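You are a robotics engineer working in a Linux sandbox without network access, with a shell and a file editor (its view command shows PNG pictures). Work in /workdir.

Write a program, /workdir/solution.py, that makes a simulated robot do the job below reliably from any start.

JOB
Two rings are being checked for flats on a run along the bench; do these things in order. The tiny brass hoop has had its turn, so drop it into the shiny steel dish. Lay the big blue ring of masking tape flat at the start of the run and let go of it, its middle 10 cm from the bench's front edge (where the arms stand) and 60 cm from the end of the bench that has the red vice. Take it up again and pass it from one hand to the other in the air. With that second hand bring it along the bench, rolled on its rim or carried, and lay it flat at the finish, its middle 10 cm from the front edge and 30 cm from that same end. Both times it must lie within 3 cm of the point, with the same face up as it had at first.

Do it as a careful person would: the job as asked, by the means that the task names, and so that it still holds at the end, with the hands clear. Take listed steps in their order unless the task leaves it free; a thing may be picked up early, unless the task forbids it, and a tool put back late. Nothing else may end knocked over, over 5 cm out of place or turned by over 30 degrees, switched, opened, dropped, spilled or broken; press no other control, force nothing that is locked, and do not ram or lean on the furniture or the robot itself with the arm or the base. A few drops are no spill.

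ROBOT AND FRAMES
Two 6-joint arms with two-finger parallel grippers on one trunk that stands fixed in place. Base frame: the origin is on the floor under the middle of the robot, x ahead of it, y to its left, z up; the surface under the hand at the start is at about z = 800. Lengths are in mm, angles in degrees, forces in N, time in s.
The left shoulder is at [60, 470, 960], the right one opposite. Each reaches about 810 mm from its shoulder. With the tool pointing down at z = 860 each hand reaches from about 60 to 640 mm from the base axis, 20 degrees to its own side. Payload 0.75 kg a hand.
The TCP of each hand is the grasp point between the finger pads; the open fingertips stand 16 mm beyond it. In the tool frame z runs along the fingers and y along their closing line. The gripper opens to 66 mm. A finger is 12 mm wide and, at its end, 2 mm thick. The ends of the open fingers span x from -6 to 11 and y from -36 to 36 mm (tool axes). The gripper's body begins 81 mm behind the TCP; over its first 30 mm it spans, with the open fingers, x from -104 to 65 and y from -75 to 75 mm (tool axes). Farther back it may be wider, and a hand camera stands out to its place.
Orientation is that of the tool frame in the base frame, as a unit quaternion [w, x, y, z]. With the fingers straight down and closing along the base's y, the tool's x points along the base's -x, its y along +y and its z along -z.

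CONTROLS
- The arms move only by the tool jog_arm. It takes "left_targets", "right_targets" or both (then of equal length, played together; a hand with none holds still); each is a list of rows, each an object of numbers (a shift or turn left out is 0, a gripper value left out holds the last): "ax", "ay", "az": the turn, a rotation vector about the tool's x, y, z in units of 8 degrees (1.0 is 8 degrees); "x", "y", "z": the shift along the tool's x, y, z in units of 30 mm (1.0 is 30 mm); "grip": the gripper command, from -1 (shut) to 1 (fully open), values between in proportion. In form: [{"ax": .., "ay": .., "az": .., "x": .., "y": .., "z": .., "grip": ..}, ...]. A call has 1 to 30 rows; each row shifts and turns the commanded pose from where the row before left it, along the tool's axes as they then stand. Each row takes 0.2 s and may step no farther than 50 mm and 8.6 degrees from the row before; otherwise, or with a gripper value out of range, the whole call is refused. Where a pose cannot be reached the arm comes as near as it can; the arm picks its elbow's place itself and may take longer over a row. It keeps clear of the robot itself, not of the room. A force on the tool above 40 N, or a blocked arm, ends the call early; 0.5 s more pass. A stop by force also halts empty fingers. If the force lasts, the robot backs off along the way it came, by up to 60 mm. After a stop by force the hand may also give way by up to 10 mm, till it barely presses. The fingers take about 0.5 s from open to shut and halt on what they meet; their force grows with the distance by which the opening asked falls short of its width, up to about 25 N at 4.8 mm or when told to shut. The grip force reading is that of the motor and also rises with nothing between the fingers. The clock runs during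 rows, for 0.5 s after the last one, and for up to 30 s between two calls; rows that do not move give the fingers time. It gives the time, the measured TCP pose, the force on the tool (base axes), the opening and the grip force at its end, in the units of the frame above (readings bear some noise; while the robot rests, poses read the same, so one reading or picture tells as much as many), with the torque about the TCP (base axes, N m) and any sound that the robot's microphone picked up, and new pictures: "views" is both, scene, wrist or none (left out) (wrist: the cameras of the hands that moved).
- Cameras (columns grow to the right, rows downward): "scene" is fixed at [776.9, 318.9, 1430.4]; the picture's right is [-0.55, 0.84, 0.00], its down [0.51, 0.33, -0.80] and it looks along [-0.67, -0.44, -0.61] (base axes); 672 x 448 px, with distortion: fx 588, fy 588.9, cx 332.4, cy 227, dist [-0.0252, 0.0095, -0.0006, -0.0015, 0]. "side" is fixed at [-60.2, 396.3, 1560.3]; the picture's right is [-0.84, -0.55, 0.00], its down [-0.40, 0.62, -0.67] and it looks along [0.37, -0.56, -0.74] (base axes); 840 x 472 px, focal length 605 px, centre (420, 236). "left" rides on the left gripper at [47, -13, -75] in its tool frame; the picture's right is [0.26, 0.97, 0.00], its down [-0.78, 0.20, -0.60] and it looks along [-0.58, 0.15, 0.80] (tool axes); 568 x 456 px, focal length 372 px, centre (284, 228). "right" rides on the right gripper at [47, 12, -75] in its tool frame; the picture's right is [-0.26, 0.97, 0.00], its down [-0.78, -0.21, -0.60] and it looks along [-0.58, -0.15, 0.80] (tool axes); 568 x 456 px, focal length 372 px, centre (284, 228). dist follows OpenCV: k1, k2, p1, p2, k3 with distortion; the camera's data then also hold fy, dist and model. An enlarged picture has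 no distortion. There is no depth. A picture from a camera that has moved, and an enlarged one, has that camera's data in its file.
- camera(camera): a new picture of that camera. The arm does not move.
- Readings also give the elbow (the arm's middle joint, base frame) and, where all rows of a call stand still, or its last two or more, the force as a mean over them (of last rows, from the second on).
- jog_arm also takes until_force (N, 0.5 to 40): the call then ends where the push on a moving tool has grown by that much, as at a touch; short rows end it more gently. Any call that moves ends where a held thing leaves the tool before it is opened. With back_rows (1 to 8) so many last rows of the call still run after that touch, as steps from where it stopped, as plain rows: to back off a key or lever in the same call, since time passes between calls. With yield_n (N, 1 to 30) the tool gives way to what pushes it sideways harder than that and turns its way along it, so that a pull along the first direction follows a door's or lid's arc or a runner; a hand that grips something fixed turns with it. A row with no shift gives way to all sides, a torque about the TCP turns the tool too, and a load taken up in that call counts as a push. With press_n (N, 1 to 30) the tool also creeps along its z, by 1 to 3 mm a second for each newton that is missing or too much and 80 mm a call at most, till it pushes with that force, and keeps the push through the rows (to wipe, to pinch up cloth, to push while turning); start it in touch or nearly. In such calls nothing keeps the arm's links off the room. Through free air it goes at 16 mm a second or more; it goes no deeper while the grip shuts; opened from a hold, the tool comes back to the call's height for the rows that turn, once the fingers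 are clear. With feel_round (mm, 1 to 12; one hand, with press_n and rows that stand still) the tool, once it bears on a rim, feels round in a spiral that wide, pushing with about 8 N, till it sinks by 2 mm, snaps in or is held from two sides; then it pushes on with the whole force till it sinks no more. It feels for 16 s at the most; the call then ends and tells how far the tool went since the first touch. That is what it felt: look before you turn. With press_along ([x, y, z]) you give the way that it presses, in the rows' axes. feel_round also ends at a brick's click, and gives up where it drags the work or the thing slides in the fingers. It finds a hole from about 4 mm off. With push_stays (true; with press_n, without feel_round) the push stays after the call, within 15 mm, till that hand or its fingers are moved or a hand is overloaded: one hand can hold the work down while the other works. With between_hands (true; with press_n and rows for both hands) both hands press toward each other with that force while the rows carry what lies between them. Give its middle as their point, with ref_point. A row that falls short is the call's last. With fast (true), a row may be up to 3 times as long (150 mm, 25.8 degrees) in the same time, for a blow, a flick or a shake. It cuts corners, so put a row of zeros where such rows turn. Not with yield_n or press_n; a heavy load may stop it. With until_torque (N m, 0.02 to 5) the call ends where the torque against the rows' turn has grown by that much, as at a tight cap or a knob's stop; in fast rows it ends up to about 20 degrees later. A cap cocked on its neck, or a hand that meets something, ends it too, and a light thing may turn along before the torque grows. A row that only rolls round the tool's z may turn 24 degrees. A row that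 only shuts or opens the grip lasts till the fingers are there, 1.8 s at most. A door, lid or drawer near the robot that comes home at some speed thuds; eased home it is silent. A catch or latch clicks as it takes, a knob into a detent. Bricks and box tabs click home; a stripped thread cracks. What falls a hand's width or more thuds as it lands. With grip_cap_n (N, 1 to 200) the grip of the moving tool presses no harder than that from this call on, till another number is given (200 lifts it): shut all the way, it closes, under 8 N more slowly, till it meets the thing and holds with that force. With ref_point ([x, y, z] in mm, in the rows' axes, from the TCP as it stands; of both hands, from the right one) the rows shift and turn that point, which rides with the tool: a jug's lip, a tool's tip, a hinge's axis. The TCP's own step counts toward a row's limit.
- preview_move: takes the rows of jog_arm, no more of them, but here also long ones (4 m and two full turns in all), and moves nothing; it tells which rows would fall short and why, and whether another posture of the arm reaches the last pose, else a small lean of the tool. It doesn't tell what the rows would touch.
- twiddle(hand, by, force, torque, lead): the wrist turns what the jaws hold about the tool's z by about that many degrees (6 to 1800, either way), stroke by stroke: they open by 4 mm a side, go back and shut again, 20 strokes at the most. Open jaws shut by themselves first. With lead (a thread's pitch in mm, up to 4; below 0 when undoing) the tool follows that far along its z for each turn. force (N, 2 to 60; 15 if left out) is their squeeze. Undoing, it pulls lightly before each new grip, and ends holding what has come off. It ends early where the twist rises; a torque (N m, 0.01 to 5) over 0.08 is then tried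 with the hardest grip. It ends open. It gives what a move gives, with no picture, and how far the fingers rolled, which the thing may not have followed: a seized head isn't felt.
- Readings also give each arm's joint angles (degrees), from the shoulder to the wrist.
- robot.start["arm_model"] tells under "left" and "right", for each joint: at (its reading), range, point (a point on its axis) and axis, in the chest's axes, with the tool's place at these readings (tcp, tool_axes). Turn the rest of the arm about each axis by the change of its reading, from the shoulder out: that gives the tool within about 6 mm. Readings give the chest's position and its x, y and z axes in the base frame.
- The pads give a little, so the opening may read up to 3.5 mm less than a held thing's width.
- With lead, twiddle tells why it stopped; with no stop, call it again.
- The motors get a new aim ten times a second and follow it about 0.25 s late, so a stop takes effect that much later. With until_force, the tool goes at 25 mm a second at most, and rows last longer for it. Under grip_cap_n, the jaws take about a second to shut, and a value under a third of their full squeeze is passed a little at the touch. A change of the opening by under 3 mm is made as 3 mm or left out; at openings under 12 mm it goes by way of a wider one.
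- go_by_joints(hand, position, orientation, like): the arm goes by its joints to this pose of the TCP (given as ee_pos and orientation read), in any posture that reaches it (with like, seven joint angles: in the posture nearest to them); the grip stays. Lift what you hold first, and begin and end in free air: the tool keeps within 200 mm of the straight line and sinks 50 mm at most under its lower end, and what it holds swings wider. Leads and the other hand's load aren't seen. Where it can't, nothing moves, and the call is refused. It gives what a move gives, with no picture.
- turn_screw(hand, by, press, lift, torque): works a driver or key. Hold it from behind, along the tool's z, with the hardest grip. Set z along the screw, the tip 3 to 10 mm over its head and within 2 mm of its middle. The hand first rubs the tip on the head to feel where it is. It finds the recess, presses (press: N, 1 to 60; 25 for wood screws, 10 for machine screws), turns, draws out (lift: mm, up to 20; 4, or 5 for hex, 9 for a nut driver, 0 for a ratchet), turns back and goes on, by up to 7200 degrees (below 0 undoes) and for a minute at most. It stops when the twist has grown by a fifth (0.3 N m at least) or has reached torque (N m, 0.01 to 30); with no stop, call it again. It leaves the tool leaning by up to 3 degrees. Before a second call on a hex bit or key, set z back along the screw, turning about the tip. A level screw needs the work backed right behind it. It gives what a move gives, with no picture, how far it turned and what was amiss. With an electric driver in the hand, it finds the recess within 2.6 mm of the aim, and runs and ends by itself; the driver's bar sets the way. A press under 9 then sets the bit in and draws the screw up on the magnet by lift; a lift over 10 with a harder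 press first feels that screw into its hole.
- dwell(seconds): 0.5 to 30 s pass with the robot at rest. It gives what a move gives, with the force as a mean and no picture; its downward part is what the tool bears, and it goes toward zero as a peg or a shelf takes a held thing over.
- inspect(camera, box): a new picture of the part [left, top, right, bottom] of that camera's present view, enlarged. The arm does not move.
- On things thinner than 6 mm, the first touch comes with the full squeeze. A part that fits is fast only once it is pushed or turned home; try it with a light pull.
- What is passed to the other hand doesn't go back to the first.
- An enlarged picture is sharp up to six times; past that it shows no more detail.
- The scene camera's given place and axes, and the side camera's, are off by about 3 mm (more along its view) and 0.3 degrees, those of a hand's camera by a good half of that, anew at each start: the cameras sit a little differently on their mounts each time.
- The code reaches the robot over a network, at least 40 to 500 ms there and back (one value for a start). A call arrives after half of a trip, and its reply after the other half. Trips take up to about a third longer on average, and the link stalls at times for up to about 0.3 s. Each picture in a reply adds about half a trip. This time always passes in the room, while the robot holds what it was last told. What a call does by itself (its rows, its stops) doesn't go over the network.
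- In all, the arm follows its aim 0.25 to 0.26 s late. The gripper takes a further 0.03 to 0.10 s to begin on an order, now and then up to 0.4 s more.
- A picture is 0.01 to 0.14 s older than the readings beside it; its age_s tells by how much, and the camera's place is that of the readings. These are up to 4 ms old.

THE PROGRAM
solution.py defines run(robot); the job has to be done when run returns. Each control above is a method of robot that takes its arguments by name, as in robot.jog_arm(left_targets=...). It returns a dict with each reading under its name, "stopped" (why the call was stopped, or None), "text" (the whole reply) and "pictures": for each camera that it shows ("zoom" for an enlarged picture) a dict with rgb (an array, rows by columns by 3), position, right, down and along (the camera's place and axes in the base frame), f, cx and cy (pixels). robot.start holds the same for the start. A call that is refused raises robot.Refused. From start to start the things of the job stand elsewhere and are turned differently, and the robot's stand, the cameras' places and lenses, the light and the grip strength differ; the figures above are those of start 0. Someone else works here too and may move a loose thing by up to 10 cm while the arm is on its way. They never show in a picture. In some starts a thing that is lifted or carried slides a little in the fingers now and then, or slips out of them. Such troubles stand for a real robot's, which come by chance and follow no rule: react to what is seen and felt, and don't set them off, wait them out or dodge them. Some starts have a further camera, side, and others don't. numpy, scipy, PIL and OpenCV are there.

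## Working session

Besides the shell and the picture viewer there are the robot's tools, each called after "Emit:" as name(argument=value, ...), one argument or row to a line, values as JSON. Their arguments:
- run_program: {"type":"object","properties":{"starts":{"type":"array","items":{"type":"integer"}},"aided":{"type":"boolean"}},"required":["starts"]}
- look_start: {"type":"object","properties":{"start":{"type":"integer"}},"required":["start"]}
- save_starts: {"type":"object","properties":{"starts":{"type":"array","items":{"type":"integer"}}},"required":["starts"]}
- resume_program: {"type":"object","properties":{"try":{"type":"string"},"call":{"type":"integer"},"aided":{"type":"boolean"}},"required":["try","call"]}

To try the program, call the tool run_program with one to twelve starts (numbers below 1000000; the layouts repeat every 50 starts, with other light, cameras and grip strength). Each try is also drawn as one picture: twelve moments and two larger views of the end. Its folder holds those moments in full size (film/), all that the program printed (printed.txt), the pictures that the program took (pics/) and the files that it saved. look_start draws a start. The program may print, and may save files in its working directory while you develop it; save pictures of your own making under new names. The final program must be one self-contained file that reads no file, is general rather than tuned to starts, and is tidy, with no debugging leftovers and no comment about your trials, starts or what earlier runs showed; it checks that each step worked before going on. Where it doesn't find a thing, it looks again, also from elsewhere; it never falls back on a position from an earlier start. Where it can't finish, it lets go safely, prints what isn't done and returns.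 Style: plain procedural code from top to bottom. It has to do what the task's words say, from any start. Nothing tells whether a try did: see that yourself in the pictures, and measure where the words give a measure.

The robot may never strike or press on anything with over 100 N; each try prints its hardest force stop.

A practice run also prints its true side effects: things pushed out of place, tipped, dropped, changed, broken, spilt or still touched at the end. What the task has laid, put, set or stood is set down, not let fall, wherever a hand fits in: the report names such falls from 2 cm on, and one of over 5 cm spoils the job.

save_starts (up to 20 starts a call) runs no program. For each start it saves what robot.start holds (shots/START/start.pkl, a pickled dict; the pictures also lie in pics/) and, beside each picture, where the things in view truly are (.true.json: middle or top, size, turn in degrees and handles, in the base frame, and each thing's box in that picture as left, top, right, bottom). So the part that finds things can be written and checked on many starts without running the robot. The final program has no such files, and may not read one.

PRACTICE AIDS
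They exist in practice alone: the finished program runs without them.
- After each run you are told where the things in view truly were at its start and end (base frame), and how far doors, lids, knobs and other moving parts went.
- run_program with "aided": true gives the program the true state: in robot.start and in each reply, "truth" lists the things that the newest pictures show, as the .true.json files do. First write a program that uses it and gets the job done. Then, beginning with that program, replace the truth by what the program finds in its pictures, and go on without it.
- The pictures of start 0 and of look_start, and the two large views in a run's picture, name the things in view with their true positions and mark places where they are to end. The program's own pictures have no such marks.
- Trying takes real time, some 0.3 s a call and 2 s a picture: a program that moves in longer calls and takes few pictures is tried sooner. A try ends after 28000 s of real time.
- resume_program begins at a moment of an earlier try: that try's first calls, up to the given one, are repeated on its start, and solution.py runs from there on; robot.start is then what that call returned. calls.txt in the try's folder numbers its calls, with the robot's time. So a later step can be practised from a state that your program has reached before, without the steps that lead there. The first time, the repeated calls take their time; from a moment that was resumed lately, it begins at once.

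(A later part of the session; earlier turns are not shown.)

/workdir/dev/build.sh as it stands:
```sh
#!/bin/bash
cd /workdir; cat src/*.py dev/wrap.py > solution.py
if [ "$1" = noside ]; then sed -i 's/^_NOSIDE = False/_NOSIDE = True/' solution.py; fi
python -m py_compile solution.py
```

View /workdir/runs/020_start38/film.png

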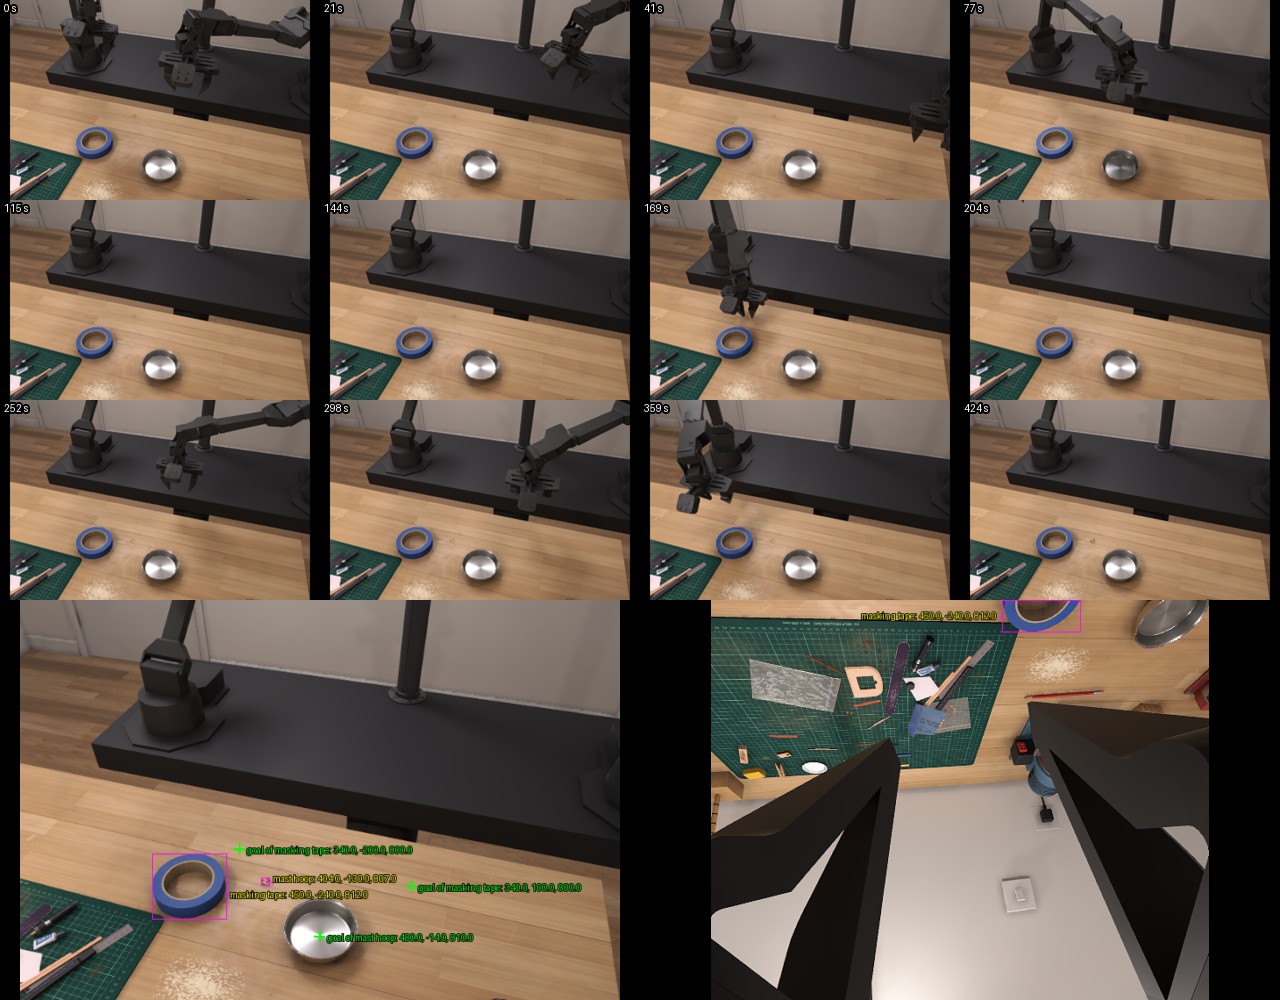

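```bash
cd /workdir && dev/build.sh
```

```text
(no output)
```

Emit:
run_program(
  starts=[38],
  aided=true,
)

```text
start 38: the program ran to its end; ended at 311 s after 187 calls; force stops 0; side effects: none; picture: runs/021_start38/film.png
truly, at the start (base frame, mm): mast hoop middle [287.0, -167.0, 801.0], turned -12.0 degrees; parts dish top [480.0, -14.0, 810.0], turned -111.0 degrees; masking tape middle [450.0, -240.0, 812.0], turned -90.0 degrees; bench front strip top [370.0, -550.0, 800.0], turned -90.0 degrees; steel parts dish middle [480.0, -14.0, 815.0], turned -111.0 degrees; vice knob middle [546.0, 240.0, 830.0], turned to 0.0 degrees (shut 0.0, open 2160.0); pin vice middle [571.0, -409.0, 810.0], turned -22.0 degrees; glue tube cap middle [586.0, -379.0, 810.0], turned -141.0 degrees; marker cap middle [605.0, -324.0, 807.0], turned 156.0 degrees; vice jaw middle [613.0, 240.0, 844.0], slid to 0.0 (shut 0.0, open 18.0); steel rule middle [611.0, -330.0, 803.0], turned 151.0 degrees; glue tube middle [598.0, -394.0, 807.0], turned -141.0 degrees; pencil middle [675.0, -100.0, 804.0], turned -86.0 degrees; flat marker middle [657.0, -347.0, 807.0], turned 156.0 degrees; lime strip middle [656.0, -368.0, 804.0], turned 151.0 degrees; black bottle cap middle [639.0, -425.0, 807.0], turned -90.0 degrees
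truly, at the end (base frame, mm): mast hoop middle [474.0, -19.0, 811.0], turned 39.0 degrees; parts dish top [480.0, -14.0, 810.0], turned -111.0 degrees; masking tape middle [343.0, 96.0, 812.0], turned -108.0 degrees; bench front strip top [370.0, -550.0, 800.0], turned -90.0 degrees
truly, parts that move: vice knob turns from 0 (shut) to 2160 (open) degrees: 0 at the start, 0 to 0 on the way, 0 at the end; vice jaw slides from 0 (shut) to 18 (open) mm: 0 at the start, 0 to 0 on the way, 0 at the end; sanding disc turns from 0 (shut) to 360 (open) degrees: 0 at the start, 0 to 0 on the way, 0 at the end; sander switch turns from -12 (shut) to 12 (open) degrees: -12 at the start, -12 to -12 on the way, -12 at the end
cpu 44 s
```

```bash
cd /workdir && grep -E 'find hoop|pinch|\[!\]|opening' runs/021_start38/dbg.txt | cut -c1-75 | awk '{$1=$1};1' | head -40 | tr '\n' ';'
```

```text
40 find hoop 1.84 [ 284.7 -168.6 800. ];40 pinch right 0 0 1.85;47 find hoop 0.57 [ 283.6 -167.5 800. ];51 find hoop 0.54 [ 283.3 -168. 800. ];53 opening 12.0;67 find hoop in dish 1.05 [472.1 -20.9 800. ];182 find hoop in dish 1.03 [472.1 -20.8 800. ];
```

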